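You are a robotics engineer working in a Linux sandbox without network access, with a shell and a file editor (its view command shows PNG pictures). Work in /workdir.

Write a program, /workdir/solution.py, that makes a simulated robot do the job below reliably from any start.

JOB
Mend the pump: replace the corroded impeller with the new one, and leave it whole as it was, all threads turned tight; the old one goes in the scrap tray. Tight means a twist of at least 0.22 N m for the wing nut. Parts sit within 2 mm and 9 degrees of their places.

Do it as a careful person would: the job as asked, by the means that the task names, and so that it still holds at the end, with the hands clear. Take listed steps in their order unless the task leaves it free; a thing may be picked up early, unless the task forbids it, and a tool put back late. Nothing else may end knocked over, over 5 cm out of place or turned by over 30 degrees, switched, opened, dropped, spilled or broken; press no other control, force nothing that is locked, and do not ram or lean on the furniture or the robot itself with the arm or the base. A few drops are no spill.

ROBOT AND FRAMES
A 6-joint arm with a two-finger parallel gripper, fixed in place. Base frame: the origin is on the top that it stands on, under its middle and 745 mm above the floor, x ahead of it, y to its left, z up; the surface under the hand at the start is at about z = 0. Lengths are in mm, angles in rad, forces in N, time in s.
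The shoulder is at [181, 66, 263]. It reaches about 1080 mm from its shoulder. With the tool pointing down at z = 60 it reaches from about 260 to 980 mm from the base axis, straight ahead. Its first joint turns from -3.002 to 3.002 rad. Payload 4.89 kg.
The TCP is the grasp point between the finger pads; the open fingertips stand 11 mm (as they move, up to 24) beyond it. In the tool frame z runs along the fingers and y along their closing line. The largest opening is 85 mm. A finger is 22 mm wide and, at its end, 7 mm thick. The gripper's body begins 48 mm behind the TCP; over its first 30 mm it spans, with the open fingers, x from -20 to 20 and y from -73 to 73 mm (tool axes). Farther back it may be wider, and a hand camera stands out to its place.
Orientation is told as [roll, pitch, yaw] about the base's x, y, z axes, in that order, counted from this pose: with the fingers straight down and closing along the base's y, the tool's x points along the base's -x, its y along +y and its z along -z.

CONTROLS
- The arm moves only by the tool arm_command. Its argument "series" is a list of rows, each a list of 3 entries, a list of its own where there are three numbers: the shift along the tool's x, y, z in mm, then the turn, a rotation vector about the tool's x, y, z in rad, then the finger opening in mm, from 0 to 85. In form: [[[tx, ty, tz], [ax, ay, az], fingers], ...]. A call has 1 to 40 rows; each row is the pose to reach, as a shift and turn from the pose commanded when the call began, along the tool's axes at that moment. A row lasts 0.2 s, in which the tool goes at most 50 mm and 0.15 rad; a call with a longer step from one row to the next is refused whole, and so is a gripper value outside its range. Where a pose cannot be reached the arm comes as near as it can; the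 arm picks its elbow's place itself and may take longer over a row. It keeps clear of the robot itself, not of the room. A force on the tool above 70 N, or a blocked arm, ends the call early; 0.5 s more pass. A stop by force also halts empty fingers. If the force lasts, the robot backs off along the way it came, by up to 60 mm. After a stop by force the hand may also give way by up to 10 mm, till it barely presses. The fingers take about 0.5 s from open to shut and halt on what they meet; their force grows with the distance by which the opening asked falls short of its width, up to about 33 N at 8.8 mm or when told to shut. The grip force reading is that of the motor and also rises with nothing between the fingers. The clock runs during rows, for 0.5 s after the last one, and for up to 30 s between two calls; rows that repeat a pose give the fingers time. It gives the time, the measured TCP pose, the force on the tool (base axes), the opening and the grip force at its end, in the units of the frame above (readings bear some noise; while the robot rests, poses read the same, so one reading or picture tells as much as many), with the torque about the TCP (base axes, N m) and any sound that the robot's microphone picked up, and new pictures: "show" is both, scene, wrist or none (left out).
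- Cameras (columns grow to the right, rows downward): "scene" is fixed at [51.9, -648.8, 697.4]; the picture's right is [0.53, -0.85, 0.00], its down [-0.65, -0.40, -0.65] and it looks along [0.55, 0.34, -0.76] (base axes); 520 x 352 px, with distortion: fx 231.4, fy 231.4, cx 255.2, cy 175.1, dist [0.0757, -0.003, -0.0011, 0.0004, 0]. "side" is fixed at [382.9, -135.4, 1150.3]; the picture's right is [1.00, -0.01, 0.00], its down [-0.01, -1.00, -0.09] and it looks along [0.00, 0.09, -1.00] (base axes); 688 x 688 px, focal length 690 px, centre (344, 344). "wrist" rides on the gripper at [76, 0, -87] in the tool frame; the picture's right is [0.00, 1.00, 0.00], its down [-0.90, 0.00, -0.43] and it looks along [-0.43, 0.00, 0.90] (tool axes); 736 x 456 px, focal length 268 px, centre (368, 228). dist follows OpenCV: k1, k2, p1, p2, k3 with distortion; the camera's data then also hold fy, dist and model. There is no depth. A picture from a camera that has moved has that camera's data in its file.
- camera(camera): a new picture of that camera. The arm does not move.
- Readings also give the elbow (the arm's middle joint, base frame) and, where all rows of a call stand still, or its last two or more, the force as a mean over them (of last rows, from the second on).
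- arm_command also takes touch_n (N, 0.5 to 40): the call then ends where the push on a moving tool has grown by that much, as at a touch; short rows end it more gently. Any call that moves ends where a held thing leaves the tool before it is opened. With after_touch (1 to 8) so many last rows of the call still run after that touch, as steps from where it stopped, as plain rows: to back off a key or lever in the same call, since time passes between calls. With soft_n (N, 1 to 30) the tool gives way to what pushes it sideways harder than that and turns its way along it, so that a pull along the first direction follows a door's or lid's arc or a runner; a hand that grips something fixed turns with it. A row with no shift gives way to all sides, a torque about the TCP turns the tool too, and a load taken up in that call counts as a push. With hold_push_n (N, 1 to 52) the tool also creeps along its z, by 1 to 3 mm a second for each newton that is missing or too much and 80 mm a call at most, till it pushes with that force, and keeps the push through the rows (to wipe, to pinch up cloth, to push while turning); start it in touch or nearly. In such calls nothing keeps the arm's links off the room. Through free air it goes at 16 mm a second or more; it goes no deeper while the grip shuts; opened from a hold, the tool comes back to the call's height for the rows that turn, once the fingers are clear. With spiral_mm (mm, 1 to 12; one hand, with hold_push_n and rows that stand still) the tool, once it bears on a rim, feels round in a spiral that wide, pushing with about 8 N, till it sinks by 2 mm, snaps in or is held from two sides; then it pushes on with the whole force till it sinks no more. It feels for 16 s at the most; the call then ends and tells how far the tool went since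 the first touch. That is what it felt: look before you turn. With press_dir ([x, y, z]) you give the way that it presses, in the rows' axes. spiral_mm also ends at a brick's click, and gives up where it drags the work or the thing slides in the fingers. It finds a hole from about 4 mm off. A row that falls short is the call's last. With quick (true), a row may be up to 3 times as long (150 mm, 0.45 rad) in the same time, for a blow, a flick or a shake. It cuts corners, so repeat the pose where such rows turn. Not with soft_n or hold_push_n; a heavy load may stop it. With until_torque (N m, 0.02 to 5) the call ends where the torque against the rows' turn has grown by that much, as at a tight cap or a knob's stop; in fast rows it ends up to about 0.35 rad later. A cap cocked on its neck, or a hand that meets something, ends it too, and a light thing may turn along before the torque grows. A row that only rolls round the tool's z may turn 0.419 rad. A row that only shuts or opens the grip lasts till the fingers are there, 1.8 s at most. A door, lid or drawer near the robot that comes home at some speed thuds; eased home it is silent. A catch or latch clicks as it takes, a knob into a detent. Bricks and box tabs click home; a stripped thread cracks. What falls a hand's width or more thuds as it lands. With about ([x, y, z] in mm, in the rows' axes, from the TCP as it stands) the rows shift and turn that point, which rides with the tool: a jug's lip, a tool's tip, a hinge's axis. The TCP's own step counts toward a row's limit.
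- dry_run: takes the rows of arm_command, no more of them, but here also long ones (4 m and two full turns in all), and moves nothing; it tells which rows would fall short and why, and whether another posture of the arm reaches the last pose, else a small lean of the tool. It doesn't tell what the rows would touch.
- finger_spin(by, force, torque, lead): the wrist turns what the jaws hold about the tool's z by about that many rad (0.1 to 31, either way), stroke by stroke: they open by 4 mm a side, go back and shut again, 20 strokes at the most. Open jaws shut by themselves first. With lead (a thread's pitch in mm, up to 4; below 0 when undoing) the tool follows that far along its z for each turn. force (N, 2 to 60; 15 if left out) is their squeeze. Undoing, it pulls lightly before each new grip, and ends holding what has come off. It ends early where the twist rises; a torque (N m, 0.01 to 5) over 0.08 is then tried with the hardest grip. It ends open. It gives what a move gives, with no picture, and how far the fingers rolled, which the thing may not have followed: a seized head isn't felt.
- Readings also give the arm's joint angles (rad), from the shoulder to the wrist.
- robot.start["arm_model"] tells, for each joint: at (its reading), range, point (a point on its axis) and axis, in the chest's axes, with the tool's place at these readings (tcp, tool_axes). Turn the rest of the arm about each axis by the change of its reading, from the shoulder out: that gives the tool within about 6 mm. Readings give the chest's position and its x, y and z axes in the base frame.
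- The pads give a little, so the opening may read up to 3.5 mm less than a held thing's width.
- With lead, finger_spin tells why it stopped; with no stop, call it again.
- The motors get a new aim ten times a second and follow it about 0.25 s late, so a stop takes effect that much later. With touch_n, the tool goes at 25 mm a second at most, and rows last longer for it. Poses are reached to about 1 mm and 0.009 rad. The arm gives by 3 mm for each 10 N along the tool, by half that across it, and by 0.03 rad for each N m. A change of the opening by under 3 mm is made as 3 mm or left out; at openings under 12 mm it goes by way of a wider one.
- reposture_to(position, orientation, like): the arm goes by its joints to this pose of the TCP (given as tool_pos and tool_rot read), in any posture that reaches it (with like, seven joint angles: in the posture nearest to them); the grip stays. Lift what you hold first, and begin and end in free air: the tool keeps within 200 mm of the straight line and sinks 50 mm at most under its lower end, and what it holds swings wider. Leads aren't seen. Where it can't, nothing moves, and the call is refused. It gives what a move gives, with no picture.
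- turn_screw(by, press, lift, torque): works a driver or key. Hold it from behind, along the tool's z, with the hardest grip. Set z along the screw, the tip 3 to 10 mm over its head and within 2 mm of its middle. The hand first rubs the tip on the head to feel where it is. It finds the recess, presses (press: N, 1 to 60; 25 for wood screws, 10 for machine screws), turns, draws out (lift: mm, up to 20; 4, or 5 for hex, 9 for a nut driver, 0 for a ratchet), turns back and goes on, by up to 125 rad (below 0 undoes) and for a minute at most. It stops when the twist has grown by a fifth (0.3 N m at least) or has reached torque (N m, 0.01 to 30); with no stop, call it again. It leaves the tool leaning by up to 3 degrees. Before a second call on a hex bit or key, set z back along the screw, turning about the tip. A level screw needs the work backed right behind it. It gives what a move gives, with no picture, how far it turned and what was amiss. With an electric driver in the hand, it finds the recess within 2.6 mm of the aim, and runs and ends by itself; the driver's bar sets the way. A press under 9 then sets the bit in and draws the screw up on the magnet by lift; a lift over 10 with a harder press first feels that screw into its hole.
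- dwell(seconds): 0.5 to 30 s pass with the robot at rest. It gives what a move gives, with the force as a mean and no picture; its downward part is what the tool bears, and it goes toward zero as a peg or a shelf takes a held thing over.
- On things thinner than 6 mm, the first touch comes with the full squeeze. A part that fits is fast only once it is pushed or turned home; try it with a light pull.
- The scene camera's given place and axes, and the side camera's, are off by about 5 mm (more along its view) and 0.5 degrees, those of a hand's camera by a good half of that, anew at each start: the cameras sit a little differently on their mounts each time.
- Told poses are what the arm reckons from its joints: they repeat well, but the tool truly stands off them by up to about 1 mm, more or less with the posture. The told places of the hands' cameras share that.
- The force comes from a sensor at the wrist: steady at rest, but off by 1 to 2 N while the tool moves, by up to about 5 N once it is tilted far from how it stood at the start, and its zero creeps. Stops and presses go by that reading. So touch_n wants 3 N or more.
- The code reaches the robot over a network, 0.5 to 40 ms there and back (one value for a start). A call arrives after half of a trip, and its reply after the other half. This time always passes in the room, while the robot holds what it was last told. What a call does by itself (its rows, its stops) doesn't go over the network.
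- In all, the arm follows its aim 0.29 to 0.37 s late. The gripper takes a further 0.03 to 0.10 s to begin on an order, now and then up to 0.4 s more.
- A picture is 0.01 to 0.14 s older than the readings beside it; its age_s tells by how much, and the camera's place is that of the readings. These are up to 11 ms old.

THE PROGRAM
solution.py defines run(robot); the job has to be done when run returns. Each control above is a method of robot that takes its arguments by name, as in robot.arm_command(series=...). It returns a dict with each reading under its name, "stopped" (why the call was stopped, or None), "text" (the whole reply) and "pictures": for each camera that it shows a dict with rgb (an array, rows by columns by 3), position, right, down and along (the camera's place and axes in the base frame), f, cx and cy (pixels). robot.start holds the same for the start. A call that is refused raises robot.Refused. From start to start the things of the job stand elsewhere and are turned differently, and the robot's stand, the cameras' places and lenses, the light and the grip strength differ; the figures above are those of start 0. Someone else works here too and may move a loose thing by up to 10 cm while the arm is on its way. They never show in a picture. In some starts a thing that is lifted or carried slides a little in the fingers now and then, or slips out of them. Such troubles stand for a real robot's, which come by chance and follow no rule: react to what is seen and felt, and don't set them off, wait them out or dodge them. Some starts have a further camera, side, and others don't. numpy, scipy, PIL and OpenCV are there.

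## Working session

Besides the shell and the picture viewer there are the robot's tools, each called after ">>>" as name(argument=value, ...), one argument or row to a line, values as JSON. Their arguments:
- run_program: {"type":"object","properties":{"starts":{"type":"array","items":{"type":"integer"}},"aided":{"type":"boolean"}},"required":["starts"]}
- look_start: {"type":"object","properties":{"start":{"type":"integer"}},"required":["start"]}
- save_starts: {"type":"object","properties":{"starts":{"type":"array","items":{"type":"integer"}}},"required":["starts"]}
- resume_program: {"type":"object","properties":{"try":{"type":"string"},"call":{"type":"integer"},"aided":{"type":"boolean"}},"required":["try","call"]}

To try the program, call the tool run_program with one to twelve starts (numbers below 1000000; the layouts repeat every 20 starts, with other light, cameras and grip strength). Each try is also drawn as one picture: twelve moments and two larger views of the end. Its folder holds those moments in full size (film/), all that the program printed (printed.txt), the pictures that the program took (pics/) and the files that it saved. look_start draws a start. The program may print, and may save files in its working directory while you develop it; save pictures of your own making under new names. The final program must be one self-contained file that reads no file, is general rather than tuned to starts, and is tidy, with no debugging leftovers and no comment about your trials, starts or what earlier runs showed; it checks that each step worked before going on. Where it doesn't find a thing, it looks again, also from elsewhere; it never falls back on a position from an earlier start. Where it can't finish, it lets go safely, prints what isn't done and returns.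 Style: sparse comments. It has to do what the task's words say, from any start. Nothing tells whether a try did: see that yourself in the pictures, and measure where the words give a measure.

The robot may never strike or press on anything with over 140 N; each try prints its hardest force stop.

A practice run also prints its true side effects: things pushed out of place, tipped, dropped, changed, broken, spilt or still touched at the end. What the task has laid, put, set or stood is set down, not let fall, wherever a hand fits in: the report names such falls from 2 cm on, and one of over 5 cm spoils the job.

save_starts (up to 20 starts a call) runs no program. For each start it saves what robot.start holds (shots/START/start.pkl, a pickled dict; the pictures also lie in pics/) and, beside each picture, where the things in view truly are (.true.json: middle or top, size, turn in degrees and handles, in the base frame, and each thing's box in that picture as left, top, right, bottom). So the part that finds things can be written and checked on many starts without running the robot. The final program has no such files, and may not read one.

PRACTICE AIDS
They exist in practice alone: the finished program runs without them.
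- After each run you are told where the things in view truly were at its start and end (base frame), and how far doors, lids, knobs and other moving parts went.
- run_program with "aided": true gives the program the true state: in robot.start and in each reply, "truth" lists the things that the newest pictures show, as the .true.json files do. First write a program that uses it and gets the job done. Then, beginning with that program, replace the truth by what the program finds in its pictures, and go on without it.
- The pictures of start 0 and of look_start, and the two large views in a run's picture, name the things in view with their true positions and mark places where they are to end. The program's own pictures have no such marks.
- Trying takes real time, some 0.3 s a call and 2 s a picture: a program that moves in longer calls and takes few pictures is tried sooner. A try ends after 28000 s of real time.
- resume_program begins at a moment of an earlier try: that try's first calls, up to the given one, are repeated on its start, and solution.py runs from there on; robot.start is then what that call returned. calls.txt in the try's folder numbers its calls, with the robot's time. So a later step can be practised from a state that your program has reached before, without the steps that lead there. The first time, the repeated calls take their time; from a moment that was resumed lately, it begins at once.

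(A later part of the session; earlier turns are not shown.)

```bash
cd /workdir; cat dev/parts.py
```

```text
def nut_faces():
    """The wing nut as quads that run anticlockwise seen from outside."""
    quads = []
    section = [(7.5, 0), (7.3, 11), (3.6, 11), (3.6, 0)]
    for low, high in zip(section, section[1:] + section[:1]):
        a, b = circle(*low, 16), circle(*high, 16)
        quads += list(np.stack([a, np.roll(a, -1, 0), np.roll(b, -1, 0), b], 1))
    wing = np.array([(7, 0, 1.5), (16, 0, 9), (17, 0, 19), (13.5, 0, 22), (9, 0, 20), (6, 0, 11)], float)
    a, b = wing - [0, 2, 0], wing + [0, 2, 0]
    sides = [a[[0, 1, 2, 3]], a[[0, 3, 4, 5]], b[[3, 2, 1, 0]], b[[5, 4, 3, 0]]]
    sides += list(np.stack([b, np.roll(b, -1, 0), np.roll(a, -1, 0), a], 1)[:5])
    quads = np.array(quads + sides + [q * [-1, -1, 1] for q in sides])
    normals = np.cross(quads[:, 2] - quads[:, 0], quads[:, 3] - quads[:, 1])
    return quads, normals / np.linalg.norm(normals, axis=1)[:, None]


def drum(radius, low, high, centre=(0, 0)):
    return np.vstack([circle(radius, z, 10 + int(radius / 3), centre) for z in (low, high)])


def attitudes(spins):
    return [rz(a) @ turn([tilt, 0, 0]) @ rz(spin - a) for tilt in np.radians([0, 25, 50, 72, 92, 115, 135, 158, 180])
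            for a in np.linspace(0, 2 * PI, 1 + int(17 * math.sin(tilt)), endpoint=False) for spin in spins]


def best_spin(place, period, score):
    return max((Place(place.pos, place.axes @ rz(spin)) for spin in np.arange(0, period, 0.02)), key=score)


class Patch:
    """The part of a picture round a thing, for comparing with drawings of it."""

    def __init__(self, thing, view, point):
        self.thing, self.view, self.zoom = thing, view, min(1.0, 25 / thing.radius)
        self.scale = self.zoom * view.picture["f"] / max(60.0, (point - view.origin) @ view.camera()[1][2])
        self.unit = self.scale * thing.radius
        half = int(1.82 * self.unit) + 3
        self.corner, self.size = np.round(self.zoom * view.project(point)) - half, (2 * half + 1,) * 2
        warp = np.float32([[self.zoom, 0, -self.corner[0]], [0, self.zoom, -self.corner[1]]])
        self.shown, self.clear = (cv2.warpAffine(cv2.GaussianBlur(m, (0, 0), 0.6 / self.zoom - 0.5), warp, self.size)
                                  for m in (thing.material(view) * view.clear, view.clear))

    def draw(self, place):
        canvas = np.zeros(3 * np.array(self.size), np.uint8)
        self.thing.paint(canvas, place, self.view.origin, lambda points: np.round(
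            ((self.zoom * self.view.project(points) - self.corner) * 3 + 1) * 16).astype(np.int32))
        small = cv2.resize(canvas, self.size, interpolation=cv2.INTER_AREA)
        return cv2.GaussianBlur(small.astype(np.float32) / 255, (0, 0), 0.8)

    def likeness(self, place):
        """How well a drawing of the thing at that place agrees, and the share of it that is in sight."""
        drawn = self.draw(place)
        weight = self.clear * cv2.GaussianBlur(drawn, (0, 0), 0.18 * self.unit).clip(0, 0.02)
        total = weight.sum() + 1e-6
        a, b = (m - (m * weight).sum() / total for m in (drawn, self.shown))
        agreement = (a * b * weight).sum() / math.sqrt((a * a * weight).sum() * (b * b * weight).sum() + 1e-9)
        return agreement, (drawn * self.clear).sum() / (drawn.sum() + 1e-6)

    def slide(self, place):
        """The best likeness for any small shift of the drawing, and that shift in space."""
        reach = int(0.59 * self.unit) + 1
        drawn = self.draw(place)[reach:-reach, reach:-reach]
        _, best, _, (u, v) = cv2.minMaxLoc(cv2.matchTemplate(self.shown, drawn, cv2.TM_CCOEFF_NORMED))
        return best, np.array([u - reach, v - reach, 0]) @ self.view.camera()[1] / self.scale


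class Thing:
    """solids are rounded boxes (x, y, half x, half y, radius, top) about the middle of its foot."""

    def __init__(self, name):
        self.name, self.place, self.lost, self.failed = name, None, True, []

    def seen(self, place):
        self.place, self.lost = place, False

    @property
    def centre(self):
        return self.place([0, 0, self.middle])

    @property
    def body(self):
        return self.place, self.solids

    def signs(self, view, points):
        """How well a patch of its material, within a ring free of it, stands at each point."""
        image, score = self.material(view), np.zeros(points.shape[:-1])
        some = view.read(cv2.blur(image, (9, 9)), points) > 0.1
        near, (inner, outer) = points[some][:, None], self.blob
        core = np.vstack([circle(inner, 0, 12), circle(0.65 * inner, 0, 6)])
        score[some] = view.read(image, near + core).mean(-1) - view.read(image, near + circle(outer, 0, 16)).mean(-1)
        return score.clip(0)


# A way to grip a part that isn't the plain one. askew bounds the angle between the tool and its axis; cant tips the
# closing line. A "firm" grip can turn it, in a "loose" one it swings, a "rough" one only carries it to a freer place.
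Handle = collections.namedtuple("Handle", "yaws pinch depth width askew kind cost cant", defaults=("firm", 0.0, 0.0))


class Part(Thing):
    """A thing to be carried. hold, opening and width belong to its plain grasp; righting is the greatest
    tilt at which it can be set down to end upright; sure is the likeness from which it counts as found."""

    def __init__(self, name):
        super().__init__(name)
        self.grasp, self.in_hand, self.grip = None, None, 0.0

    @property
    def body(self):
        if self.place.tilt < 0.1:
            return self.place, self.solids
        top = self.place(self.points)[:, 2].max()
        return Place(at(self.centre, 0), np.eye(3)), [(0, 0, 0, 0, self.radius, top)]

    def plain_yaws(self, place):
        return place.yaw, PI

    def about(self, centre, axes):
        return Place(centre - self.middle * axes[:, 2], axes)

    def match(self, views, seeds, free, tries=1, doubt=lambda place: 0):
        """The place at which drawings of it look most like the pictures, and their likeness."""
        centre = np.mean([seed([0, 0, self.middle]) for seed in seeds], 0)
        views = [view for view in views if view.read(view.clear, centre + circle(8, 0, 8)).mean() > 0.7] or views
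        patches = [Patch(self, view, centre) for view in views]
        steps = np.diag([math.sqrt(self.radius / 17)] * 3 + [0.08] * 3)[free]

        def rough(seed):
            scores, shifts = zip(*(patch.slide(seed) for patch in patches))
            middle = seed([0, 0, self.middle])
            points = [middle + s if 2 in free else v.onto(middle + s, middle[2]) for v, s in zip(views, shifts)]
            return self.about(np.mean(points, 0), seed.axes), np.mean(scores)

        def polish(guess):
            def unlikeness(x):
                scores, shares = np.transpose([p.likeness(guess.nudged(x @ steps, self.middle)) for p in patches])
                return -(scores @ shares) / max(shares.sum(), 0.5 * len(patches))
            simplex = np.vstack([np.zeros(len(free)), np.eye(len(free))])
            result = optimize.minimize(unlikeness, simplex[0], method="Nelder-Mead",
                                       options=dict(initial_simplex=simplex, xatol=0.04, fatol=1e-3, maxfev=500))
            return guess.nudged(result.x @ steps, self.middle), -result.fun

        guesses = [place for place, _ in sorted(map(rough, seeds), key=lambda r: -r[1])]
        flipped = [place for place in guesses if place.axes[:, 2] @ guesses[0].axes[:, 2] < -0.5]
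        overturned = [place for place in guesses if place.tilt > 3]
        guesses = guesses[:tries] + flipped[:tries // 3] + overturned[:tries // 4]
        return max(map(polish, guesses), key=lambda r: r[1] - doubt(r[0]))

    def refit(self, views, place):
        """Its place if it has at most been shifted and turned on its level, else None."""
        turns = PI / 12 * (np.arange(12) if place.tilt < 0.1 else np.arange(-2, 3))
        centre = place([0, 0, self.middle])
        place, score = self.match(views, [self.about(centre, rz(a) @ place.axes) for a in turns], [0, 1, 5])
        return place if score > 0.68 else None

    def marks(self, views, place):
        """From 0 to 1, how well its inner features bear out the place."""
        return 0.0

    def examine(self, views, centre, bench, grace):
        """Its place in any attitude near centre, or None. grace lowers the likeness that is asked for."""
        def doubt(place):
            points = place(self.points)
            unsupported = max(bench.rise(points, -4, self), -bench.rise(points, 4, self))
            missed = sum(grasp.start.axes[:, 2] @ place.axes[:, 2] > 0.8 for grasp in self.failed)
            return 0.005 * np.clip(unsupported - 4, 0, 12) + 0.02 * missed - 0.1 * self.marks(views, place)

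        def resting(place):
            return Place(place.pos + np.clip(bench.rise(place(self.points), -4, self), -20, 20) * UP, place.axes)

        for view in views:
            view.clear = view.clear * bench.unhidden(view, centre[2] - self.middle + 6, self)
        reach = np.full(3, 12 + 0.7 * self.radius)
        points = centre + box_points(-reach, reach, reach[0] / 10)
        points = points[points[:, 2] > 4]
        centre = points[np.prod([self.signs(view, points) for view in views], 0).argmax()]
        seeds = [resting(self.about(centre, axes)) for axes in attitudes(self.spins)]
        free, _ = self.match(views, seeds, list(range(6)), 7, doubt)
        centre, spins = free([0, 0, self.middle]), np.r_[self.spins, self.spins[1:] - np.diff(self.spins) / 2]
        free, score = self.match(views, [self.about(centre, free.axes @ rz(s)) for s in spins], list(range(6)), 2, doubt)
        flat, flat_score = self.match(views, [self.about(centre, rz(s)) for s in spins], [0, 1, 2, 5])
        place = flat if free.tilt < 0.14 or flat_score - doubt(flat) > score - doubt(free) - 0.02 else free
        if max(score, flat_score) + 0.1 * self.marks(views, place) < self.sure - grace:
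            return None
        sunk = bench.rise(place(self.points), -2, self)
        return Place(place.pos + sunk * (abs(sunk) < 4) * UP, place.axes)


class Nut(Part):
    quads, normals = nut_faces()
    solids, points = [(0, 0, 0, 0, 18, 22)], np.unique(quads.reshape(-1, 3), axis=0)
    radius, middle, blob, spins = 17, 9.0, (6.5, 27), np.arange(8) * PI / 8
    hold, opening, width, righting, sure = 36.0, 22, 4, 0.5, 0.72

    def material(self, view):
        return view.steel

    def paint(self, canvas, place, eye, pixels):
        """Steel looks grey where it mirrors the room, not the table."""
        quads, normals = place(self.quads), self.normals @ place.axes.T
        sight = quads.mean(1) - eye
        far = np.linalg.norm(sight, axis=1)
        facing = (sight * normals).sum(1) / far
        shade = 0.25 + 0.75 * ramp(sight[:, 2] / far - 2 * facing * normals[:, 2], -0.45, 0.15)
        corners = pixels(quads)
        for i in np.argsort(-far):
            if facing[i] < 0:
                cv2.fillConvexPoly(canvas, corners[i], int(255 * shade[i]), cv2.LINE_8, 4)

    def handles(self):
        x, y, z = self.place.axes.T
        if abs(y[2]) < 0.65:
            yield Handle(bearing(y) + PI / 2 + np.array([0, -0.3, 0.3, -0.6, 0.6]), (0, 0, 6.5), 4, 15, (0, 2.3))
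        if abs(x[2]) < 0.45:
            yield Handle([bearing(x) + PI / 2], (0, 0, 14), 4 + 17 * abs(x[2]), 33, (0, 2.3), cost=0.5)
        if abs(z[2]) < 0.7:
            yield Handle(bearing(z) + PI / 2 + np.array([0, -0.35, 0.35]), (0, 0, 10), 8, 22, (0, PI), "rough", 4)


ON_A_LEVEL = (5, 5, 0.01, 1e-4, 1e-4, 0.2)


class Round(Part):
    """A part made of convex pieces, with a round neck to grip."""

    def paint(self, canvas, place, eye, pixels):
        for piece in self.pieces:
            cv2.fillConvexPoly(canvas, cv2.convexHull(pixels(place(piece))), 255, cv2.LINE_8, 4)

    def level_yaws(self):
        """The yaws at which the fingers close square to its axis."""
        axis = self.place.axes[:, 2]
        return np.arange(12) * PI / 12 if abs(axis[2]) > 0.985 else [bearing(axis)]

    def refit(self, views, place):
        if place.tilt > 0.1:
            return super().refit(views, place)
        guess = self.rough(views, place)
        if guess is not None:
            place, share = fit_place(views, self.edges, guess, ON_A_LEVEL, self.reaches)
            return place if share > self.least else None


class Cover(Round):
    solids = [(0, 0, 0, 0, 47, 30), (0, 0, 0, 0, 20, 52), (0, 0, 68, 0, 12, 10), (0, -62, 15, 20, 0, 31)]
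    pieces = [drum(46, 0, 28), drum(20, 28, 52), drum(12, 0, 10, (68, 0)), drum(12, 0, 10, (-68, 0)),
              box_points((-68, -10, 0), (68, 10, 10), 50), drum(13, 40, 76, (0, 16)) @ turn([-PI / 2, 0, 0])]
    points = np.vstack(pieces)
    edges = Outline(("warmth", arc(14.8, 52, 40)), ("warmth", arc(12.2, 9.7, 24, (68, 0), (2.1, -2.1))),
                    ("warmth", arc(12.2, 9.7, 24, (-68, 0), (PI + 2.1, PI - 2.1))))
    radius, middle, blob, spins = 82, 27.0, (38, 100), np.arange(14) * PI / 7
    hold, opening, width, righting, sure = 54.0, 64, 40, 0.42, 0.98
    reaches, least, play = (6, 3, 2), 0.45, (3, 0.2, 3, 0.005, 0.005, 0.1)
    twist = None

    def material(self, view):
        shown = np.maximum(view.blue, view.brass)
        return np.maximum(shown, ndimage.binary_erosion(ndimage.binary_fill_holes(shown > 0.5)))

    def plain_yaws(self, place):
        """Once it has come off the pump, it is gripped from the side that served there."""
        return (place.yaw, PI) if self.twist is None else (place.yaw + self.twist, 2 * PI)

    def handles(self):
        """The neck; if that is down, the outlet or a lug, whichever doesn't point at the table."""
        u, v, _ = self.place.axes.T
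        if self.place.tilt < 2.2:
            yield Handle(self.level_yaws(), (0, 0, 43), 9, 40, (0, 0.8))
        for pinch, out, across, width, cost in (((0, -62, 16), -v, u, 26, 0), ((68, 0, 5), u, v, 24, 1.5),
                                                ((-68, 0, 5), -u, v, 24, 1.5)):
            if self.place.tilt > 1.2 and out[2] > -0.3 and abs(across[2]) < 0.7:
                yaw, cant = bearing(across) - PI / 2, math.asin(across[2])
                yield Handle([yaw], pinch, 12, width, (0, PI), "loose", cost + 3 * abs(cant), cant * heading(yaw))

    def marks(self, views, place):
        """The outlet ends in a brass band, and a neck that faces the camera shows its ring."""
        band, ring = place(circle(8, 72, 12, (0, 16)) @ turn([-PI / 2, 0, 0])), place(circle(14, 52, 24))
        sights = [view.origin - ring[0] for view in views]
        rings = [view.read(cv2.dilate(view.brass, np.ones((7, 7))), ring).mean() for view, sight in zip(views, sights)
                 if sight @ place.axes[:, 2] > 0.4 * np.linalg.norm(sight)]
        return float(ramp(max(view.read(view.brass, band).mean() for view in views), 0.1, 0.5)
                     - ramp(max(rings, default=1), 0.4, 0.1))

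    def spun(self, views, place):
        """The place turned about its axis till the lugs and the outlet lie where they are seen."""
        lugs = np.vstack([circle(7, 10, 8, (u, 0)) for u in (-68, -55, 55, 68)])
        beside = np.array([(u, v, 10) for u in (-68, -60, 60, 68) for v in (-19, 19)])
        outlet = np.array([(u, v, 27) for u in (-6, 0, 6) for v in (-73, -78)])
        return best_spin(place, 2 * PI, lambda p: 0.15 * p.axes[:, 0] @ place.axes[:, 0] + sum(
            2 * view.read(view.blue, p(lugs)).mean() - view.read(view.blue, p(beside)).mean()
            + view.read(view.brass, p(outlet)).mean() for view in views))

    def rough(self, views, before):
        score, top = find_ring(views[:1], before([0, 0, 52]), 45)
        return self.spun(views, Place(top - 52 * UP, before.axes)) if score > 0.12 else None

    def examine(self, views, centre, bench, grace):
        """While its ring faces up, that tells more than its outline."""
        score, top = max((find_ring(views, centre + dz * UP, 70) for dz in range(-30, 61, 5)), key=lambda r: r[0])
        ring, share = fit_place(views, RING, Place(top, np.eye(3)), (5, 5, 5, 0.3, 0.3, 1e-4), (6, 4, 3, 2))
        if score > 0.12 and share > 0.5:
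            guess = self.spun(views, Place(ring([0, 0, -52]), ring.axes))
            place, share = fit_place(views, self.edges, guess, (5, 5, 5, 0.1, 0.1, 0.1), (8, 6, 3, 2))
            if share > 0.6:
                return place if place.tilt > 0.1 else Place(place([0, 0, 52]) - 52 * UP, rz(place.yaw))
        return super().examine(views, centre, bench, grace)


class Impeller(Round):
    solids = [(0, 0, 0, 0, 31, 10), (0, 0, 0, 0, 12, 25)]
    pieces = [np.vstack([drum(31, 0, 4), circle(24, 10, 18)]), drum(12, 0, 25)]
    points = np.vstack(pieces)
    radius, middle, blob, spins = 31, 6.0, (22, 40), np.zeros(1)
    hold, opening, width, righting, sure = 35.5, 46, 24, 1.8, 0.85
    reaches, least, play = (4, 2, 1.5), 0.3, (0.12, 0.05, 3, 0.005, 0.005, 0.1)

    def __init__(self, name, colour):
        super().__init__(name)
        self.colour = colour
        rim = (colour, arc(31.2, 4, 40))
        self.rim, self.edges = Outline(rim), Outline(rim, *[("light", edge[::-1]) for edge in square(8.2, 24.4)])

    def material(self, view):
        return cv2.morphologyEx(getattr(view, self.colour), cv2.MORPH_CLOSE, np.ones((7, 7), np.uint8))

    def plain_yaws(self, place):
        return place.yaw, PI / 8

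    def handles(self):
        if self.place.tilt < 1.2:
            yield Handle(self.level_yaws(), (0, 0, 19), 5, 24, (0, 0.6))
        else:
            yield Handle(self.level_yaws(), (0, 0, 2), 10, 62, (0, PI))

    def marks(self, views, place):
        """The bore shows dark on whichever face is up."""
        z = 25 * (place.axes[2, 2] > 0)
        bore, face = (np.array([view.read(view.light, place(circle(r, z, 12))) for view in views]) for r in (2.5, 8.5))
        return float(ramp(1 - bore.mean(1) / (face.min(1) + 1), 0, 0.4).mean())

    def rough(self, views, before):
        view = views[0]
        points = lattice(before([0, 0, self.middle]), 40, 1.5)
        best = peaks(ndimage.gaussian_filter(self.signs(view, points), 3), points, 0.3, 200)
        if not best:
            return None
        guess = Place(at(best[0][1], before.pos[2]), np.eye(3))
        foot = fit_place([view], self.rim, guess, ON_A_LEVEL, (12, 6, 3))[0].pos
        inside, outside = (np.vstack(square(side, 24.4, side / 2 - 3.2)) for side in (6.2, 10.4))
        return best_spin(Place(foot, np.eye(3)), PI / 2, lambda place: (
            view.read(view.light, place(outside)) - view.read(view.light, place(inside))).mean())


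class Tray(Thing):
    solids = [(0, 0, 57, 67, 0, 4)] + [(s * 55, 0, 0, 65, 5, 28) for s in (-1, 1)] + [
        (0, s * 65, 55, 0, 5, 28) for s in (-1, 1)]
    radius, middle, blob = 85, 20.0, (48, 100)

    def material(self, view):
        return view.red

    def refit(self, views, place):
        points = lattice(at(place.pos, 26), 190, 3)
        red = np.mean([view.read(view.red, points) for view in views], 0)
        best = (0.0, None)
        for yaw in np.arange(24) * PI / 24:
            beyond = (np.abs(lattice(np.zeros(3), 105, 3) @ rz(yaw))[..., :2] - [57, 67]).max(-1)
            inside, outside = (beyond > -18) & (beyond < 0), (beyond > 0) & (beyond < 15)
            score = spread(red, (inside / inside.sum() - outside / outside.sum()).astype(np.float32))
            if score.max() > best[0]:
                best = (score.max(), Place(at(points.reshape(-1, 3)[score.argmax()], 0), rz(yaw)))
        return best[1] if best[0] > 0.5 else None

    def examine(self, views, centre, bench, grace):
        return self.refit(views, Place(centre, np.eye(3)))
```

```bash
cd /workdir; cat dev/see.py; cat dev/loop.py dev/debug.py
```

```text
class Place:
    """Where a part is: the middle of its foot and its axes."""

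    def __init__(self, pos, axes):
        self.pos, self.axes = np.array(pos, float), axes

    @property
    def yaw(self):
        return math.atan2(self.axes[1, 0] - self.axes[0, 1], self.axes[0, 0] + self.axes[1, 1])

    @property
    def tilt(self):
        return math.acos(min(1.0, self.axes[2, 2]))

    def __call__(self, points):
        return self.pos + np.asarray(points, float) @ self.axes.T

    def local(self, points):
        return (np.asarray(points, float) - self.pos) @ self.axes

    def within(self, frame):
        return Place((self.pos - frame.pos) @ frame.axes, frame.axes.T @ self.axes)

    def carried(self, frame):
        return Place(frame.pos + frame.axes @ self.pos, frame.axes @ self.axes)

    def nudged(self, change, pivot=0.0):
        axes = turn(change[3:]) @ self.axes
        return Place(self.pos + change[:3] + pivot * (self.axes[:, 2] - axes[:, 2]), axes)


def circle(radius, z, n=36, centre=(0, 0), span=(0, 2 * PI)):
    t = span[0] + (np.arange(n) + 0.5) * (span[1] - span[0]) / n
    return np.stack([centre[0] + radius * np.cos(t), centre[1] + radius * np.sin(t), np.full(n, float(z))], 1)


def arc(radius, z, n, centre=(0, 0), span=(0, 2 * PI)):
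    half = (span[1] - span[0]) / n / 2
    return circle(radius, z, n + 1, centre, (span[0] - half, span[1] + half))


def square(side, z, margin=1.2):
    edge = np.linspace([side / 2, margin - side / 2, z], [side / 2, side / 2 - margin, z], 6)
    return [edge @ rz(k * PI / 2).T for k in range(4)]


def ramp(x, zero, one):
    return np.clip((x - zero) / (one - zero), 0, 1)


def chroma(rgb):
    logs = np.log(cv2.GaussianBlur(rgb.astype(np.float32), (0, 0), 0.6) + 8)
    return logs[..., 0] - logs[..., 1], logs[..., 2] - logs[..., 1]


class Camera:
    """The geometry of a picture; mount corrects the camera's told place and axes."""

    def __init__(self, picture, mount=np.zeros(6)):
        self.picture, self.mount = picture, mount
        self.told = Rotation.from_matrix([picture[k] for k in ("right", "down", "along")]).as_matrix()

    def camera(self, mount=None):
        mount = self.mount if mount is None else mount
        return self.picture["position"] + mount[:3] @ self.told, turn(mount[3:]) @ self.told

    @property
    def origin(self):
        return self.camera()[0]

    def project(self, points, mount=None):
        origin, axes = self.camera(mount)
        p = self.picture
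        q = (np.asarray(points, float) - origin) @ axes.T
        depth = np.maximum(q[..., 2], 1e-3)
        x, y = np.clip(q[..., 0] / depth, -30, 30), np.clip(q[..., 1] / depth, -30, 30)
        if p.get("dist") is not None:
            k1, k2, p1, p2, k3 = p["dist"]
            r2 = np.minimum(x * x + y * y, 3)
            radial = 1 + r2 * (k1 + r2 * (k2 + r2 * k3))
            x, y = (x * radial + 2 * p1 * x * y + p2 * (r2 + 2 * x * x),
                    y * radial + p1 * (r2 + 2 * y * y) + 2 * p2 * x * y)
        return np.stack([p["cx"] + p["f"] * x - 0.5, p["cy"] + (p.get("fy") or p["f"]) * y - 0.5], -1)

    def rays(self, uv):
        p = self.picture
        flat = (uv + 0.5 - [p["cx"], p["cy"]]) / p["f"]
        return np.concatenate([flat, np.ones_like(flat[..., :1])], -1) @ self.camera()[1]

    def onto(self, point, z):
        """The point at height z that lies on the same line of sight."""
        origin = self.origin
        return origin + (point - origin) * (z - origin[2]) / (point[2] - origin[2])

    def read(self, image, points):
        return sample(image, self.project(points))


def common_colours(a, b):
    counts = ndimage.gaussian_filter(np.histogram2d(a, b, 101, [[-0.505, 0.505]] * 2)[0], 1.5)
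    return [colour[:2] for _, colour in peaks(counts, lattice(np.zeros(3), 0.5, 0.01), -0.5, 0.13, 2)]


def wood_tint(picture, pump=None):
    """The table's colour: the commonest round the pump, or else the warmer of table and floor."""
    a, b = chroma(picture["rgb"])
    if pump is None:
        return max(common_colours(a.ravel(), b.ravel()), key=lambda colour: colour[0] - colour[1])
    uv = Camera(picture).project(np.vstack([circle(r, 0, 2 * r, pump) for r in range(110, 240, 4)]))
    uv = uv[sample(np.ones(a.shape), uv) > 0.99]
    return common_colours(sample(a, uv), sample(b, uv))[0]


class View(Camera):
    """A picture with maps of its materials, told apart by how their colours differ from the table's."""

    def __init__(self, picture, tint, mount=np.zeros(6), hand=None):
        super().__init__(picture, mount)
        rgb = picture["rgb"].astype(np.float32)
        a, b = chroma(rgb)
        a, b = a - np.float32(tint[0]), b - np.float32(tint[1])
        self.light = rgb[..., 1]
        self.warmth = rgb[..., 0] * math.exp(-tint[0]) - rgb[..., 2] * math.exp(-tint[1])
        self.clear = np.ones(a.shape, np.float32)
        if hand is not None:
            for box in hand_boxes(hand.grip)[:FINGER_BOXES]:
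                corners = hand.pos + box_points(*box, 1000) @ hand.axes.T
                hull = cv2.convexHull(self.project(corners).astype(np.float32))
                cv2.fillConvexPoly(self.clear, np.round(hull).astype(np.int32), 0)
            self.clear = cv2.erode(self.clear, np.ones((9, 9), np.uint8))
        self.wood = ramp(np.hypot(a, b), 0.13, 0.07) * self.clear
        self.tan = ramp(np.hypot(a - 0.07, b + 0.21), 0.14, 0.08) * self.clear
        self.blue = ramp(b - a, 0.45, 0.7) * ramp(b, 0.15, 0.25) * self.clear
        self.brass = ramp(-b, 0.27, 0.4) * ramp(a, 0.36, 0.26) * self.clear
        self.red = ramp(a, 0.3, 0.45) * ramp(b, -0.2, -0.08) * self.clear
        self.green = ramp(-a, 0.17, 0.25) * ramp(-a - b, 0.1, 0.18) * ramp(b, -0.2, -0.1) * self.clear
        grey = ramp(b - a, 0, 0.28) * ramp(b - a, 0.6, 0.4) * ramp(np.abs(a + b), 0.25, 0.15) * self.clear
        self.steel = cv2.morphologyEx(grey, cv2.MORPH_OPEN, np.ones((3, 3), np.uint8))


def sample(image, uv):
    values = ndimage.map_coordinates(image, [uv[..., 1].ravel(), uv[..., 0].ravel()], order=1)
    return values.reshape(uv.shape[:-1])


def lattice(centre, half, cell):
    t = np.arange(-round(half / cell), round(half / cell) + 1) * cell
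    x, y = np.meshgrid(t, t, indexing="ij")
    return np.stack([x, y, 0 * x], -1) + centre


def disc(radius, cell, inner=-1.0):
    r = np.linalg.norm(lattice(np.zeros(3), radius, cell), axis=-1)
    kernel = ((r <= radius) & (r > inner)).astype(np.float32)
    return kernel / kernel.sum()


def spread(image, kernel):
    return cv2.filter2D(image.astype(np.float32), -1, kernel, borderType=cv2.BORDER_CONSTANT)


def peaks(score, points, least, gap, most=6):
    score, found = score.copy(), []
    while len(found) < most and score.max() > least:
        i = np.unravel_index(score.argmax(), score.shape)
        found.append((float(score[i]), points[i]))
        score[np.linalg.norm(points - points[i], axis=-1) < gap] = -1
    return found


def find_pump(views):
    """Likely places of the pump's axis: a blue column on a tan board with bare table round it."""
    points = lattice(np.zeros(3), 900, 10)
    column = np.vstack([circle(25, z, 4) for z in (70, 105, 140, 170)])
    total = np.zeros(points.shape[:2])
    for view in views:
        def share(image, shape, where):
            return view.read(image, where[..., None, :] + shape).mean(-1)
        blue = view.read(cv2.blur(view.blue, (5, 5)), points + 140 * UP) > 0.3
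        near = points[blue]
        total[blue] += (share(view.blue, column, near) ** 2 * (0.05 + share(view.tan, circle(68, 16, 24), near))
                        * (0.05 + share(view.wood, circle(150, 0, 24), near)))
    return [point for _, point in peaks(total, points, 0.01, 120, 3)]


def find_ring(views, centre, half):
    """The cover's brass ring at the height of centre: (score, place of its middle)."""
    points, scores = lattice(centre, half, 1.0), []
    for view in views:
        warm = view.read(np.maximum(view.warmth, 0) / (view.light + 20), points).clip(0, 0.4) / 0.4
        rim = spread(view.read(view.blue, points), disc(20, 1, 17))
        core = spread(view.read(view.brass + view.tan, points), disc(9, 1))
        scores.append(spread(warm, disc(15, 1, 12)) * rim * (1 - core))
    return (peaks(np.mean(scores, 0), points, 0, 50, 1) or [(0, centre)])[0]


class Outline:
    """Edges of a part. Seen from above, the named picture is higher to the left of each edge."""

    def __init__(self, *runs):
        self.points = np.vstack([(run[1:] + run[:-1]) / 2 for _, run in runs])
        self.ahead = np.vstack([run[1:] for _, run in runs])
        self.images = np.concatenate([[name] * (len(run) - 1) for name, run in runs])

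    def snap(self, view, project, reach):
        uv = project(self.points)
        along = project(self.ahead) - uv
        normal = np.stack([-along[:, 1], along[:, 0]], 1) / np.linalg.norm(along, axis=1)[:, None]
        steps = np.arange(-reach - 2, reach + 2.1, 0.5)
        lines = uv[:, None] + normal[:, None] * steps[:, None]
        values = np.zeros(lines.shape[:2])
        for name in set(self.images):
            gain = 1 if name in ("light", "warmth") else 60
            values[self.images == name] = gain * sample(getattr(view, name), lines[self.images == name])
        drop = -ndimage.gaussian_filter1d(values, 1.5, axis=1, order=1, mode="nearest")
        best = 4 + (drop * np.exp(-0.5 * (steps / (1.3 * reach)) ** 2))[:, 4:-4].argmax(1)
        before, top, after = (drop[np.arange(len(uv)), best + k] for k in (-1, 0, 1))
        bend = np.maximum(2 * top - before - after, 1e-6)
        offset = steps[best] + 0.25 * np.clip((after - before) / bend, -1, 1)
        shown = sample(view.clear, lines).min(1) > 0.5
        return uv + normal * offset[:, None], normal, shown & (top > 1.2) & (top >= np.maximum(before, after)), shown


def fit_outline(views, outline, project, freedom, reaches=(6, 3, 2)):
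    """Parameters that lay the outline on its edges, and the share of what shows that lies on one."""
    freedom = np.array(freedom, float)
    x = np.zeros(len(freedom))
    for reach in reaches:
        snaps = [outline.snap(view, lambda p: project(x * freedom, view, p), reach) for view in views]

        def misses(y):
            return np.concatenate([((project(y * freedom, view, outline.points) - uv) * normal).sum(1)[good]
                                   for view, (uv, normal, good, _) in zip(views, snaps)])
        x = optimize.least_squares(lambda y: np.r_[np.arcsinh(misses(y) / 0.3), y], x, x_scale=1.0).x
    shown = np.concatenate([snap[3] for snap in snaps])
    return x * freedom, float((np.abs(misses(x)) < 1.1).sum() / max(shown.sum(), 0.4 * len(shown)))


def fit_place(views, outline, guess, freedom, reaches):
    change, share = fit_outline(views, outline, lambda x, view, p: view.project(guess.nudged(x)(p)), freedom, reaches)
    return guess.nudged(change), share


RING = Outline(("warmth", arc(14.8, 0, 48)))


def calibrate(views, centre):
    """The hand camera's error of mounting and the pump's axis, from the ring seen from many sides."""
    def project(x, view, points):
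        return view.project(centre + [x[6], x[7], 0] + points * (1 + x[8]), x[:6])
    x, share = fit_outline(views, RING, project, [4, 4, 4, 0.006, 0.006, 0.006, 10, 10, 0.02], (12, 8, 4, 2))
    return x[:6], centre + [x[6], x[7], 0], share


# ---- dev harness: drops one kind of thing again and again (not part of the final program)
import random
_rng=random.Random()
def _drop(s,way):
    t=s.held; rows=s.arm.rows(way,35); k=_rng.randrange(0,len(rows))
    if HIGH and _rng.random()<HIGH:
        ks=[i for i,p in enumerate(rows) if p.pos[2]>200 and apart(p.pos,s.bench.pump.pos)>40]
        k=_rng.choice(ks) if ks else k
    op=t.grip+(30 if _rng.random()<.5 else 12)
    part=rows[:k]+[p.but(grip=op) for p in rows[k:k+3]]
    L('SABOTAGE',t.name,'at',part[-1].pos.round(),k,len(rows))
    s.arm.move(*part,step=50); s.arm.grip(op); s.arm.move(s.arm.cmd.raised(50)); s.arm.grip(0)
    try: s.move(s.arm.cmd)
    except Missed: pass
def _loop(robot):
    s=Job(robot); s.persist(s.survey)
    kind=_rng.choice(KINDS); L('PRINT kind',kind)
    if kind in('cover','old'):
        for n,st in zip(s.nuts,s.studs): s.persist(s.take_off,n,st)
        s.persist(s.lift_cover); t=s.cover if kind=='cover' else s.old
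        seat=s.bench.pump([0,0,236 if kind=='cover' else 220])
    elif kind=='nut':
        i=_rng.randrange(2); t=s.nuts[i]; s.persist(s.take_off,t,s.studs[i]); seat=at(s.studs[i].foot,222)
    else:
        t=s.new; seat=s.bench.pump([0,0,270])
    s.persist(s.fetch,t); n=0
    while s.arm.last['time_s']<UNTIL:
        home=s.arm.cmd; spot=_rng.choice(s.bench.spots(t,seat)[:4])
        y=s.arm.neutral(seat)
        if kind=='cover': y+=wrap(s.bench.pump.yaw-t.in_hand.carried(Pose(seat,y,0)).yaw)
        else: y+=_rng.uniform(-1,1)
        try:
            if not s.go(Pose(seat,y,0)): L('no way to seat')
            way=s.plan(Pose(at(spot,t.hold+20),s.arm.neutral(spot)+_rng.uniform(-1,1),0))
            if way is None: continue
            if _rng.random()<.4:
                s.follow(way); way=s.plan(Pose(seat,y,0))
                if way is None: continue
            _drop(s,way)
        except Missed as m: L('PRINT real',m)
        t0=s.arm.last['time_s']; n+=1
        def again():
            if kind=='nut' and s.held is None:
                s.search(t) if t.lost else 0
                if s.studs[i].bears(t): L('PRINT back on stud'); s.unscrew(t,s.studs[i]); s.lift(); return
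                t.lost=True if False else t.lost
            s.fetch(t)
        try: s.persist(s.fetch,t)
        except (Trouble,Missed) as e: L('PRINT FAIL',n,e); print('FAIL',kind,n,e); break
        L('PRINT RECOVERED',n,'in %.0f'%(s.arm.last['time_s']-t0))
    print('END',kind,n)
    s.withdraw()
_run=_loop


# ---- dev logging (not part of the final program)
import json, sys, time, traceback, pickle
from PIL import Image
_log=open('log.txt','w'); _k=[0]; _J=[None]; _n=[0]
def L(*a): print('%6.1f #%d'%(_J[0].arm.last['time_s'] if _J[0] else 0,_n[0]),*a,file=_log,flush=True)
def _who(skip=('move','grip','settle','follow','go','view','persist','<lambda>','call','<listcomp>','<genexpr>','w','_who','_follow','_persist','_close_on','look','reaches','plan')):
    return '/'.join([f.name for f in traceback.extract_stack() if f.name not in skip][-2:])
def P(p): return None if p is None else '%s y%.1f t%.0f'%(np.round(p.pos,1).tolist(),math.degrees(p.yaw),math.degrees(p.tilt))
class Spy:
    def __init__(s,r): s.r=r; s.start=r.start; s.Refused=r.Refused
    def __getattr__(s,name):
        def call(**k):
            _n[0]+=1
            try: rep=getattr(s.r,name)(**k)
            except s.r.Refused as e: L('REFUSED',name,str(e)[:200]); raise
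            if name=='dry_run':
                if 'would fall short' in rep: L('   dry',_who(),rep['would fall short'][:90])
                return rep
            tag=''
            if 'wrist' in (rep.get('pictures') or {}):
                p=rep['pictures']['wrist']; tag='d%03d_%s'%(_k[0],_who().split('/')[-1]); _k[0]+=1
                Image.fromarray(p['rgb']).save(tag+'.png',compress_level=1)
                d={a:(v.tolist() if hasattr(v,'tolist') else v) for a,v in p.items() if a!='rgb'}
                d.update(tool_pos=rep['tool_pos'],tool_rot=rep['tool_rot'],width=rep['width'],truth=json.dumps(rep.get('truth',[])))
                json.dump(d,open(tag+'.json','w'))
            L(_who(),len(k.get('series',[])),{a:v for a,v in k.items() if a not in('series','show')} or '',rep['tool_pos'],np.round(rep['tool_rot'],2).tolist(),'w',rep['width'],'F',rep.get('mean force',rep['ft_force']),'Tz',rep['torque'][2],(rep['stopped'] or '')[:70],rep.get('heard',''),'SHORT' if any(a.startswith('out of reach') for a in rep) else '',tag)
            return rep
        return call
def _truth(thing,place):
    nm={'cover':'pump cover','scrap tray':'scrap tray inside'}.get(thing.name,'wing nut' if 'nut' in thing.name else thing.name)
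    T=[o for o in _J[0].arm.last.get('truth',[]) if o['name']==nm]
    if not T or place is None: return ''
    o=min(T,key=lambda o:apart(o.get('centre',o.get('top')),place.pos)); q=np.array(o.get('centre',o.get('top')),float)
    if nm=='pump cover' and o['tilt']<20: q=q+rz(math.radians(o['yaw']))@[0,15,0]
    return 'TRUE %s y%s t%s'%(q.round(1).tolist(),o['yaw'],o.get('tilt'))
def _wrap(cls,name,fmt):
    f=getattr(cls,name)
    def w(*a,**k):
        t=time.process_time(); r=f(*a,**k); L('  >',name,fmt(a,r),'%.1fs'%(time.process_time()-t)); return r
    setattr(cls,name,w)
_fo=fit_outline
def fit_outline(*a,**k):
    r=_fo(*a,**k); L('  > outline',np.round(r[0],3).tolist(),'share %.2f'%r[1]); return r
_wrap(Part,'match',lambda a,r:'%s %.2f'%(P(r[0]),r[1]))
for _c,_m in ((Part,'examine'),(Cover,'examine'),(Nut,'refit'),(Round,'refit'),(Tray,'refit')):
    _wrap(_c,_m,lambda a,r:'%s %s %s'%(a[0].name,P(r),_truth(a[0],r or (a[2] if isinstance(a[2],Place) else Place(a[2],np.eye(3))))))
_wrap(Bench,'candidates',lambda a,r:'%s %s'%(a[1].name,np.round(r).tolist()))
_wrap(Bench,'spots',lambda a,r:'%s %s'%(a[1].name,np.round(r)[:3].tolist()))
_wrap(Job,'hold',lambda a,r:'%s in hand %s'%(a[1].name,a[1].in_hand.pos.round(1)))
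_wrap(Job,'gauge',lambda a,r:'%s in hand %s'%(a[1].name,a[1].in_hand.pos.round(1)))
_wrap(Job,'find_stroke',lambda a,r:'%.2f %.2f %.2f lean %s'%(a[1].least,a[1].low,a[1].high,a[1].lean.round(3)))
_co=Job.close_on
def _close_on(s,thing,g):
    L('  > grasp',thing.name,g.kind.upper(),'low' if g.low else '','w',g.width,'yaw %.2f lean %s'%(g.pose.yaw,g.pose.lean.round(2))); return _co(s,thing,g)
Job.close_on=_close_on
_lc=Job.look_closely; _ex=[0]
def _look_closely(s,point,thing,n):
    vs=_lc(s,point,thing,n)
    if len(vs)>1:
        b=s.bench; _ex[0]+=1
        pickle.dump(dict(name=thing.name,point=point,tags=['d%03d'%i for i in range(_k[0]-len(vs),_k[0])],t=s.arm.last['time_s'],
            things=[(t.name,None if t.lost else (t.place.pos,t.place.axes)) for t in s.things]),open('ex%03d.pkl'%_ex[0],'wb'))
    return vs
Job.look_closely=_look_closely
_sv=Job.survey
def _survey(s):
    _sv(s); pickle.dump(dict(tint=s.tint,mount=s.mount,c=s.bench.pump.pos,yaw=s.bench.pump.yaw),open('cal.pkl','wb'))
    b=s.bench; Image.fromarray((np.dstack([b.clutter,b.bare&(b.top(b.points)==0),b.table])*200).astype(np.uint8)).save('chart.png')
    L('  > pump',P(b.pump),_truth(s.cover,s.cover.place))
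Job.survey=_survey
_in=Job.__init__
def _init(s,r): _in(s,r); _J[0]=s
Job.__init__=_init
_print=print
def print(*a,**k):
    if 'file' in k: return _print(*a,**k)
    _print('%.0f'%_J[0].arm.last['time_s'],*a); L('PRINT',*a)
_run=run
def run(robot):
    try: _run(Spy(robot))
    except Exception: L(traceback.format_exc()); _print(traceback.format_exc()[-700:])
```

```bash
cd /workdir; cat sm.py lg.sh mont.py; python3 sm.py 030 | cut -c1-220
```

```text
import sys,glob,re
for R in sorted(glob.glob('runs/%s_*'%sys.argv[1])):
    out=[];cur=None
    for l in open(R+'/log.txt'):
        t=l.split()[0] if l.strip() else ''
        if 'SABOTAGE' in l: cur=['%s %s z%s:'%(R[-7:],t,re.search(r'(-?\d+)\.\]',l).group(1))]; out.append(cur)
        if cur is None: continue
        m=re.search(r'> examine .*?(None|\] y\S+ t(\d+)).*?(TRUE .* t(\S+))? \S+s$',l)
        if m:
            s='ex%s/%s'%(m.group(2) or 'X',m.group(4))
            if cur[-1]!=s or 'X' in s: cur.append(s)
        m=re.search(r'> grasp .*?([A-Z]+) .*?w (\d+)',l)
        if m: cur.append(m.group(1)[0]+m.group(2))
        if 'Trying again' in l: cur.append('!'+' '.join(l.split()[-3:]))
        if 'RECOVERED' in l: cur.append('OK'+l.split()[-1]); cur=None
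        elif 'FAIL' in l: cur.append('FAIL'); cur=None
        if 'passed its limit' in l or 'was blocked (' in l: (cur or []).append('HIT@'+t)
    for c in out:
        s=' '.join(c)
        if len(sys.argv)>2 or not re.fullmatch(r'.*: (ex\d+/\S+ )([FLR]\d+ )?P\d+ OK\d+',s): print(s[:260])
    print(R[-7:],len(out),'drops')
#!/bin/sh
# lg.sh RUN t0 t1 [all]
if [ -n "$4" ]; then awk -v a=$2 -v b=$3 '$1>=a && $1<=b' runs/$1/log.txt | grep -v " dry " | cut -c1-${W:-200}
else awk -v a=$2 -v b=$3 '$1>=a && $1<=b' runs/$1/log.txt | grep -E " > |PRINT|SABOT|stopped|SHORT|REFUSED" | grep -v -E "> outline" | cut -c1-${W:-190}; fi
import sys, numpy as np
from PIL import Image, ImageDraw
def mont(files,out,cols,size=None,crop=None,labels=None):
    ims=[]
    for i,f in enumerate(files):
        im=Image.open(f).convert('RGB') if isinstance(f,str) else Image.fromarray(f)
        if crop: im=im.crop(crop)
        if size: im=im.resize(size,Image.LANCZOS)
        ImageDraw.Draw(im).text((3,3),str(labels[i]) if labels else (f[-28:] if isinstance(f,str) else str(i)),fill=(255,255,0))
        ims.append(im)
    w=max(i.size[0] for i in ims);h=max(i.size[1] for i in ims)
    rows=(len(ims)+cols-1)//cols
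    M=Image.new('RGB',(w*cols,h*rows))
    for i,im in enumerate(ims): M.paste(im,((i%cols)*w,(i//cols)*h))
    M.save(out)

def shots(R,t0,t1):
    import re
    out=[]
    for l in open('/workdir/runs/'+R+'/log.txt'):
        m=re.search(r'(d\d\d\d_\w+)',l)
        try: t=float(l.split()[0])
        except: continue
        if m and t0<=t<=t1: out.append('/workdir/runs/'+R+'/'+m.group(1)+'.png')
    return out
start10 797.9 z201: ex87/90 F33 HIT@882.0 !had been seen P4 OK106
start10 919.6 z222: ex0/0 F15 !nut slipped out ex116/90 F15 !had been seen ex90/90 F33 P4 OK248
start10 9 drops
start12 460.0 z222: ex88/90 F33 !had been seen ex87/90 F33 !nut slipped out ex0/0 P4 OK195
start12 673.3 z222: ex111/115 F33 !nut slipped out ex89/90 F33 P4 OK165
start12 7 drops
start15 185.2 z204: exX/67 ex69/67 !out of reach ex70/67 !out of reach ex65/67 !out of reach ex72/67 !out of reach ex68/67 !out of reach ex65/67 !out of reach ex66/67 !out of reach ex68/67 !out of reach FAIL
start15 1 drops
start16 522.2 z189: ex88/90 F33 !had been seen ex89/90 F33 !had been seen ex89/90 F33 P4 OK240
start16 848.9 z181: ex91/90 F33 F33 P4 OK128
start16 7 drops
start17 184.4 z222: ex0/0 F15 !nut slipped out ex0/0 P4 OK124
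start17 393.1 z78: exX/0 ex0/0 exX/0 ex0/0 P4 OK151
start17 728.6 z222: ex113/115 F33 !nut slipped out ex90/90 F33 HIT@887.4 P4 OK170
start17 912.2 z206: ex87/90 F33 !had been seen ex124/115 !out of reach ex130/115 !out of reach ex130/115 !out of reach ex127/115 !out of reach ex125/115 !out of reach ex124/115 !out of reach ex130/115 !out of reach FAIL
start17 6 drops
start18 175.4 z212: exX/0 exX/0 exX/0 exX/0 exX/0 exX/0 exX/0 exX/0 exX/0 exX/0 exX/0 exX/0 exX/0 exX/0 exX/0 exX/0 FAIL
start18 1 drops
_start2 252.1 z175: ex40/43 F15 P4 !nut slipped out !way was blocked ex0/0 P4 OK156
_start2 811.3 z222: ex114/115 F33 !nut slipped out ex0/0 P4 OK132
_start2 6 drops
_start3 276.2 z222: exX/90 exX/90 exX/0 exX/90 exX/90 exX/0 ex55/90 !had been seen exX/0 exX/90 exX/0 HIT@717.9 !way was blocked HIT@722.3 HIT@723.7 !way was blocked HIT@725.2 !way was blocked exX/0 exX/90 exX/0 HIT@876.
_start3 2 drops
_start5 182.5 z164: exX/0 ex42/43 F15 !had been seen ex37/43 F15 P4 !nut slipped out ex0/0 P4 OK232
_start5 534.9 z215: ex91/90 !out of reach ex91/90 !out of reach ex90/90 !out of reach ex90/90 !out of reach ex90/90 !out of reach ex90/90 !out of reach ex90/90 !out of reach ex90/90 !out of reach FAIL
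_start5 3 drops
_start6 176.1 z222: ex88/90 R22 !nut slipped out ex89/90 F33 P4 OK162
_start6 354.8 z222: ex0/0 !out of reach ex0/0 !out of reach ex0/0 !out of reach ex0/0 !out of reach ex0/0 !out of reach ex0/0 !out of reach ex0/0 !out of reach ex0/0 !out of reach FAIL
_start6 2 drops
_start8 391.6 z184: ex115/115 F33 !had been seen ex90/90 F33 !nut slipped out ex0/0 P4 !had been seen ex0/0 P4 OK288
_start8 7 drops
_start9 175.4 z137: ex88/90 F33 HIT@246.6 !way was blocked !had been seen ex90/90 F33 !nut slipped out ex89/90 F33 P4 OK246
_start9 435.0 z177: ex89/90 F33 !had been seen ex90/90 F33 !had been seen ex89/90 F33 !had been seen ex91/90 !had been seen ex92/90 R22 !second wing nut F33 P4 OK398
_start9 3 drops
```

```bash
cd /workdir; for s in 10 17 9 3 2; do echo == $s; grep -n -B3 -A2 -E "passed its limit|was blocked \(" runs/030_start$s/log.txt | grep -v " dry " | cut -c1-230 | head -24; done
```

```text
== 10
427- 863.3 #357 park/set_down 37  [485.5, -546.7, 40.7] [-0.01, 1.22, -1.89] w 14.0 F [0.3, 2.0, 4.9] Tz -0.07    
428- 877.7 #358 park/set_down 18 {'touch_n': 3} [485.8, -547.0, 21.4] [-0.01, 1.21, -1.89] w 14.0 F [0.5, 1.4, 3.1] Tz -0.08 stopped in row 12: the force on the tool changed by as much as was ask   
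429- 880.6 #359 set_down/release 3  [485.8, -546.9, 21.6] [-0.01, 1.22, -1.89] w 51.6 F [0.39, 1.97, 5.14] Tz -0.08    
430: 882.0 #360 park/set_down 6  [477.8, -574.7, 34.2] [-0.01, 1.21, -1.88] w 51.6 F [0.8, 2.2, 4.9] Tz -0.06 stopped in row 6: the arm was blocked (upper arm on something outside)   
431- 883.8 #362 fetch/take 30  [491.0, -533.3, 100.8] [0.0, -0.0, -0.61] w 21.6 F [-0.07, -0.38, 0.14] Tz -0.03    d097_take
432- 892.3 #362   > match [485.8, -545.2, 0.0] y54.5 t0 0.88 0.1s
== 17
407- 871.4 #352 park/set_down 35  [399.6, -503.7, 41.2] [0.0, 1.22, -1.2] w 33.6 F [2.1, 1.0, 0.2] Tz 0.33    
408- 882.8 #353 park/set_down 18 {'touch_n': 3} [399.8, -504.0, 21.6] [0.0, 1.22, -1.2] w 33.6 F [2.0, 0.5, 1.0] Tz 0.29 stopped in row 13: the force on the tool changed by as much as was ask   
409- 885.9 #354 set_down/release 3  [399.8, -504.0, 21.6] [0.0, 1.22, -1.2] w 51.6 F [2.04, 0.67, 0.39] Tz 0.28    
410: 887.4 #355 park/set_down 6  [410.9, -531.4, 47.5] [0.0, 1.21, -1.2] w 51.6 F [1.6, 0.3, 0.3] Tz 0.19 stopped in row 6: the arm was blocked (upper arm on something outside)   
411- 889.9 #357 fetch/take 27  [394.9, -490.9, 100.6] [0.0, 0.0, -2.45] w 22.3 F [-0.56, -0.09, -0.12] Tz 0.0    d100_take
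412- 898.0 #357   > match [395.7, -495.5, 0.0] y-141.4 t0 0.93 0.1s
== 9
94- 245.6 #81   > hold second wing nut in hand [13.7  0.  15.5] 0.0s
95- 245.6 #82 fetch/lift 2  [419.2, -265.5, 34.2] [-0.0, -0.09, -2.43] w 33.2 F [-0.1, -0.5, -0.4] Tz 0.0    
96- 246.6 #82   > spots second wing nut [[547.0, -214.0, 0.0], [519.0, -166.0, 0.0], [563.0, -266.0, 0.0]] 0.4s
97: 246.6 #84 park/set_down 27  [543.2, -206.5, 79.4] [0.0, -0.78, -1.06] w 33.2 F [-0.1, -0.3, -2.0] Tz 0.06 stopped in row 27: the arm was blocked (hand on something outside); th   
98- 253.7 #85 park/set_down 1  [543.0, -206.4, 108.8] [0.0, -0.78, -1.06] w 33.2 F [0.1, -0.6, -2.1] Tz 0.03    
99- 254.5 #85 PRINT Trying again: the way was blocked
== 3
596- 711.5 #572   > candidates second wing nut [[35.0, -270.0, 9.0], [387.0, -26.0, 9.0], [79.0, -270.0, 9.0]] 2.1s
598- 711.5 #575 _look_closely/look_closely 26  [180.8, -199.6, 264.9] [0.01, 0.01, -1.84] w 85.3 F [-1.2, 0.9, 0.4] Tz 0.0 stopped in row 14: the arm was blocked; the commanded pose is now the    d071_look_closely
599: 717.9 #576 _look_closely/look_closely 1  [181.2, -199.4, 269.6] [0.0, 0.02, -1.84] w 85.3 F [-0.1, 1.0, 0.1] Tz 0.04 stopped in row 1: the arm was blocked (upper arm on something outside)   
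600- 722.3 #576 PRINT Trying again: the way was blocked
601: 722.3 #578 search/look_round 17  [184.0, -197.2, 278.8] [0.0, 0.02, -1.85] w 85.3 F [-0.7, 0.8, 0.0] Tz 0.0 stopped in row 4: the arm was blocked (upper arm on something outside)   d072_look_round
602: 723.7 #579 search/look_round 1  [184.0, -197.7, 306.6] [0.0, 0.02, -1.85] w 85.3 F [-0.8, 0.0, 0.2] Tz -0.01 stopped in row 1: the arm was blocked (upper arm on something outside)   
603- 725.2 #579 PRINT Trying again: the way was blocked
604: 725.2 #581 search/look_round 11  [185.4, -196.2, 310.1] [0.0, 0.02, -1.85] w 85.3 F [-0.1, 0.7, 0.2] Tz 0.0 stopped in row 4: the arm was blocked (upper arm on something outside)   d073_look_round
605- 726.5 #582 search/look_round 1  [185.5, -196.2, 340.0] [0.0, 0.02, -1.85] w 85.3 F [-0.3, 0.9, -0.3] Tz -0.01    
606- 727.4 #582 PRINT Trying again: the way was blocked
--
772- 870.6 #749   > candidates second wing nut [[35.0, -270.0, 9.0], [387.0, -26.0, 9.0], [79.0, -270.0, 9.0]] 1.8s
774- 870.6 #752 _look_closely/look_closely 26  [180.3, -199.6, 265.4] [0.0, 0.01, -1.84] w 85.3 F [0.4, 0.1, 0.0] Tz 0.0 stopped in row 14: the arm was blocked; the commanded pose is now the    d089_look_closely
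775: 876.6 #753 _look_closely/look_closely 1  [180.7, -199.4, 265.3] [0.0, 0.01, -1.84] w 85.3 F [-0.3, 1.2, 0.4] Tz 0.02 stopped in row 1: the arm was blocked (upper arm on something outside)   
776- 878.7 #753 PRINT Trying again: the way was blocked
777: 878.7 #755 search/look_round 17  [182.0, -197.7, 275.6] [0.0, 0.02, -1.84] w 85.3 F [-0.6, 0.2, -0.2] Tz 0.0 stopped in row 4: the arm was blocked (upper arm on something outside)   d090_look_round
778: 880.0 #756 search/look_round 1  [182.5, -198.2, 303.5] [0.0, 0.02, -1.84] w 85.3 F [-0.6, 0.6, -0.5] Tz 0.0 stopped in row 1: the arm was blocked (upper arm on something outside)   
779- 881.9 #756 PRINT Trying again: the way was blocked
780- 881.9 #758 search/look_round 16  [184.1, -196.7, 307.6] [0.0, 0.03, -1.85] w 85.3 F [-1.1, 0.7, -0.6] Tz 0.0 stopped in row 4: the arm was blocked; the commanded pose is now the m   d091_look_round
--
1469-1027.1 #1448 _look_closely/look_closely 30  [179.1, -199.9, 262.3] [0.01, 0.01, -1.47] w 85.3 F [-0.2, 1.5, 0.8] Tz 0.0 stopped in row 18: the arm was blocked; the commanded pose is now the    d103_look_closely
1470:1036.9 #1449 _look_closely/look_closely 1  [179.8, -199.7, 268.3] [0.01, 0.02, -1.47] w 85.3 F [-0.1, 1.8, -0.5] Tz 0.02 stopped in row 1: the arm was blocked (upper arm on something outside)   
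1471-1041.3 #1449 PRINT Trying again: the way was blocked
1472-1041.3 #1449 PRINT FAIL 2 the way was blocked
== 2
```

```bash
cd /workdir; ls runs/030_start3 | grep -v "^d[0-9]" | head -30; ls runs/030_start3/film; sed -n 570,580p runs/030_start3/calls.txt | cut -c1-300; grep "> pump" runs/030_start{3,10,17,9}/log.txt
```

```text
cal.pkl
calls.txt
chart.png
ex001.pkl
ex002.pkl
ex003.pkl
ex004.pkl
ex005.pkl
ex006.pkl
ex007.pkl
ex008.pkl
ex009.pkl
ex010.pkl
ex011.pkl
ex012.pkl
ex013.pkl
ex014.pkl
ex015.pkl
ex016.pkl
film
film.png
log.txt
pics
printed.txt
solution.py
00_0s.png
01_40s.png
02_73s.png
03_121s.png
04_171s.png
05_254s.png
06_320s.png
07_446s.png
08_642s.png
09_836s.png
10_928s.png
11_1047s.png
570 706.7 s arm_command
571 706.9 s dry_run
572 711.5 s arm_command
573 714.6 s dry_run
574 714.7 s dry_run
575 717.9 s arm_command
576 722.3 s arm_command
577 722.4 s dry_run
578 723.7 s arm_command
579 725.2 s arm_command
580 725.3 s dry_run
runs/030_start3/log.txt:  35.0 #22   > pump [255.4, -309.9, 0.0] y-44.9 t0 TRUE [255.6, -309.4, 176.0] y-45.0 t0
runs/030_start10/log.txt:  34.0 #22   > pump [290.4, -273.4, 0.0] y-45.0 t0 TRUE [291.6, -274.4, 176.0] y-45.0 t0
runs/030_start17/log.txt:  35.9 #22   > pump [290.6, -274.7, 0.0] y-45.1 t0 TRUE [291.6, -274.4, 176.0] y-45.0 t0
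runs/030_start9/log.txt:  33.5 #22   > pump [327.3, -309.7, 0.0] y-45.0 t0 TRUE [326.6, -309.4, 176.0] y-45.0 t0
```

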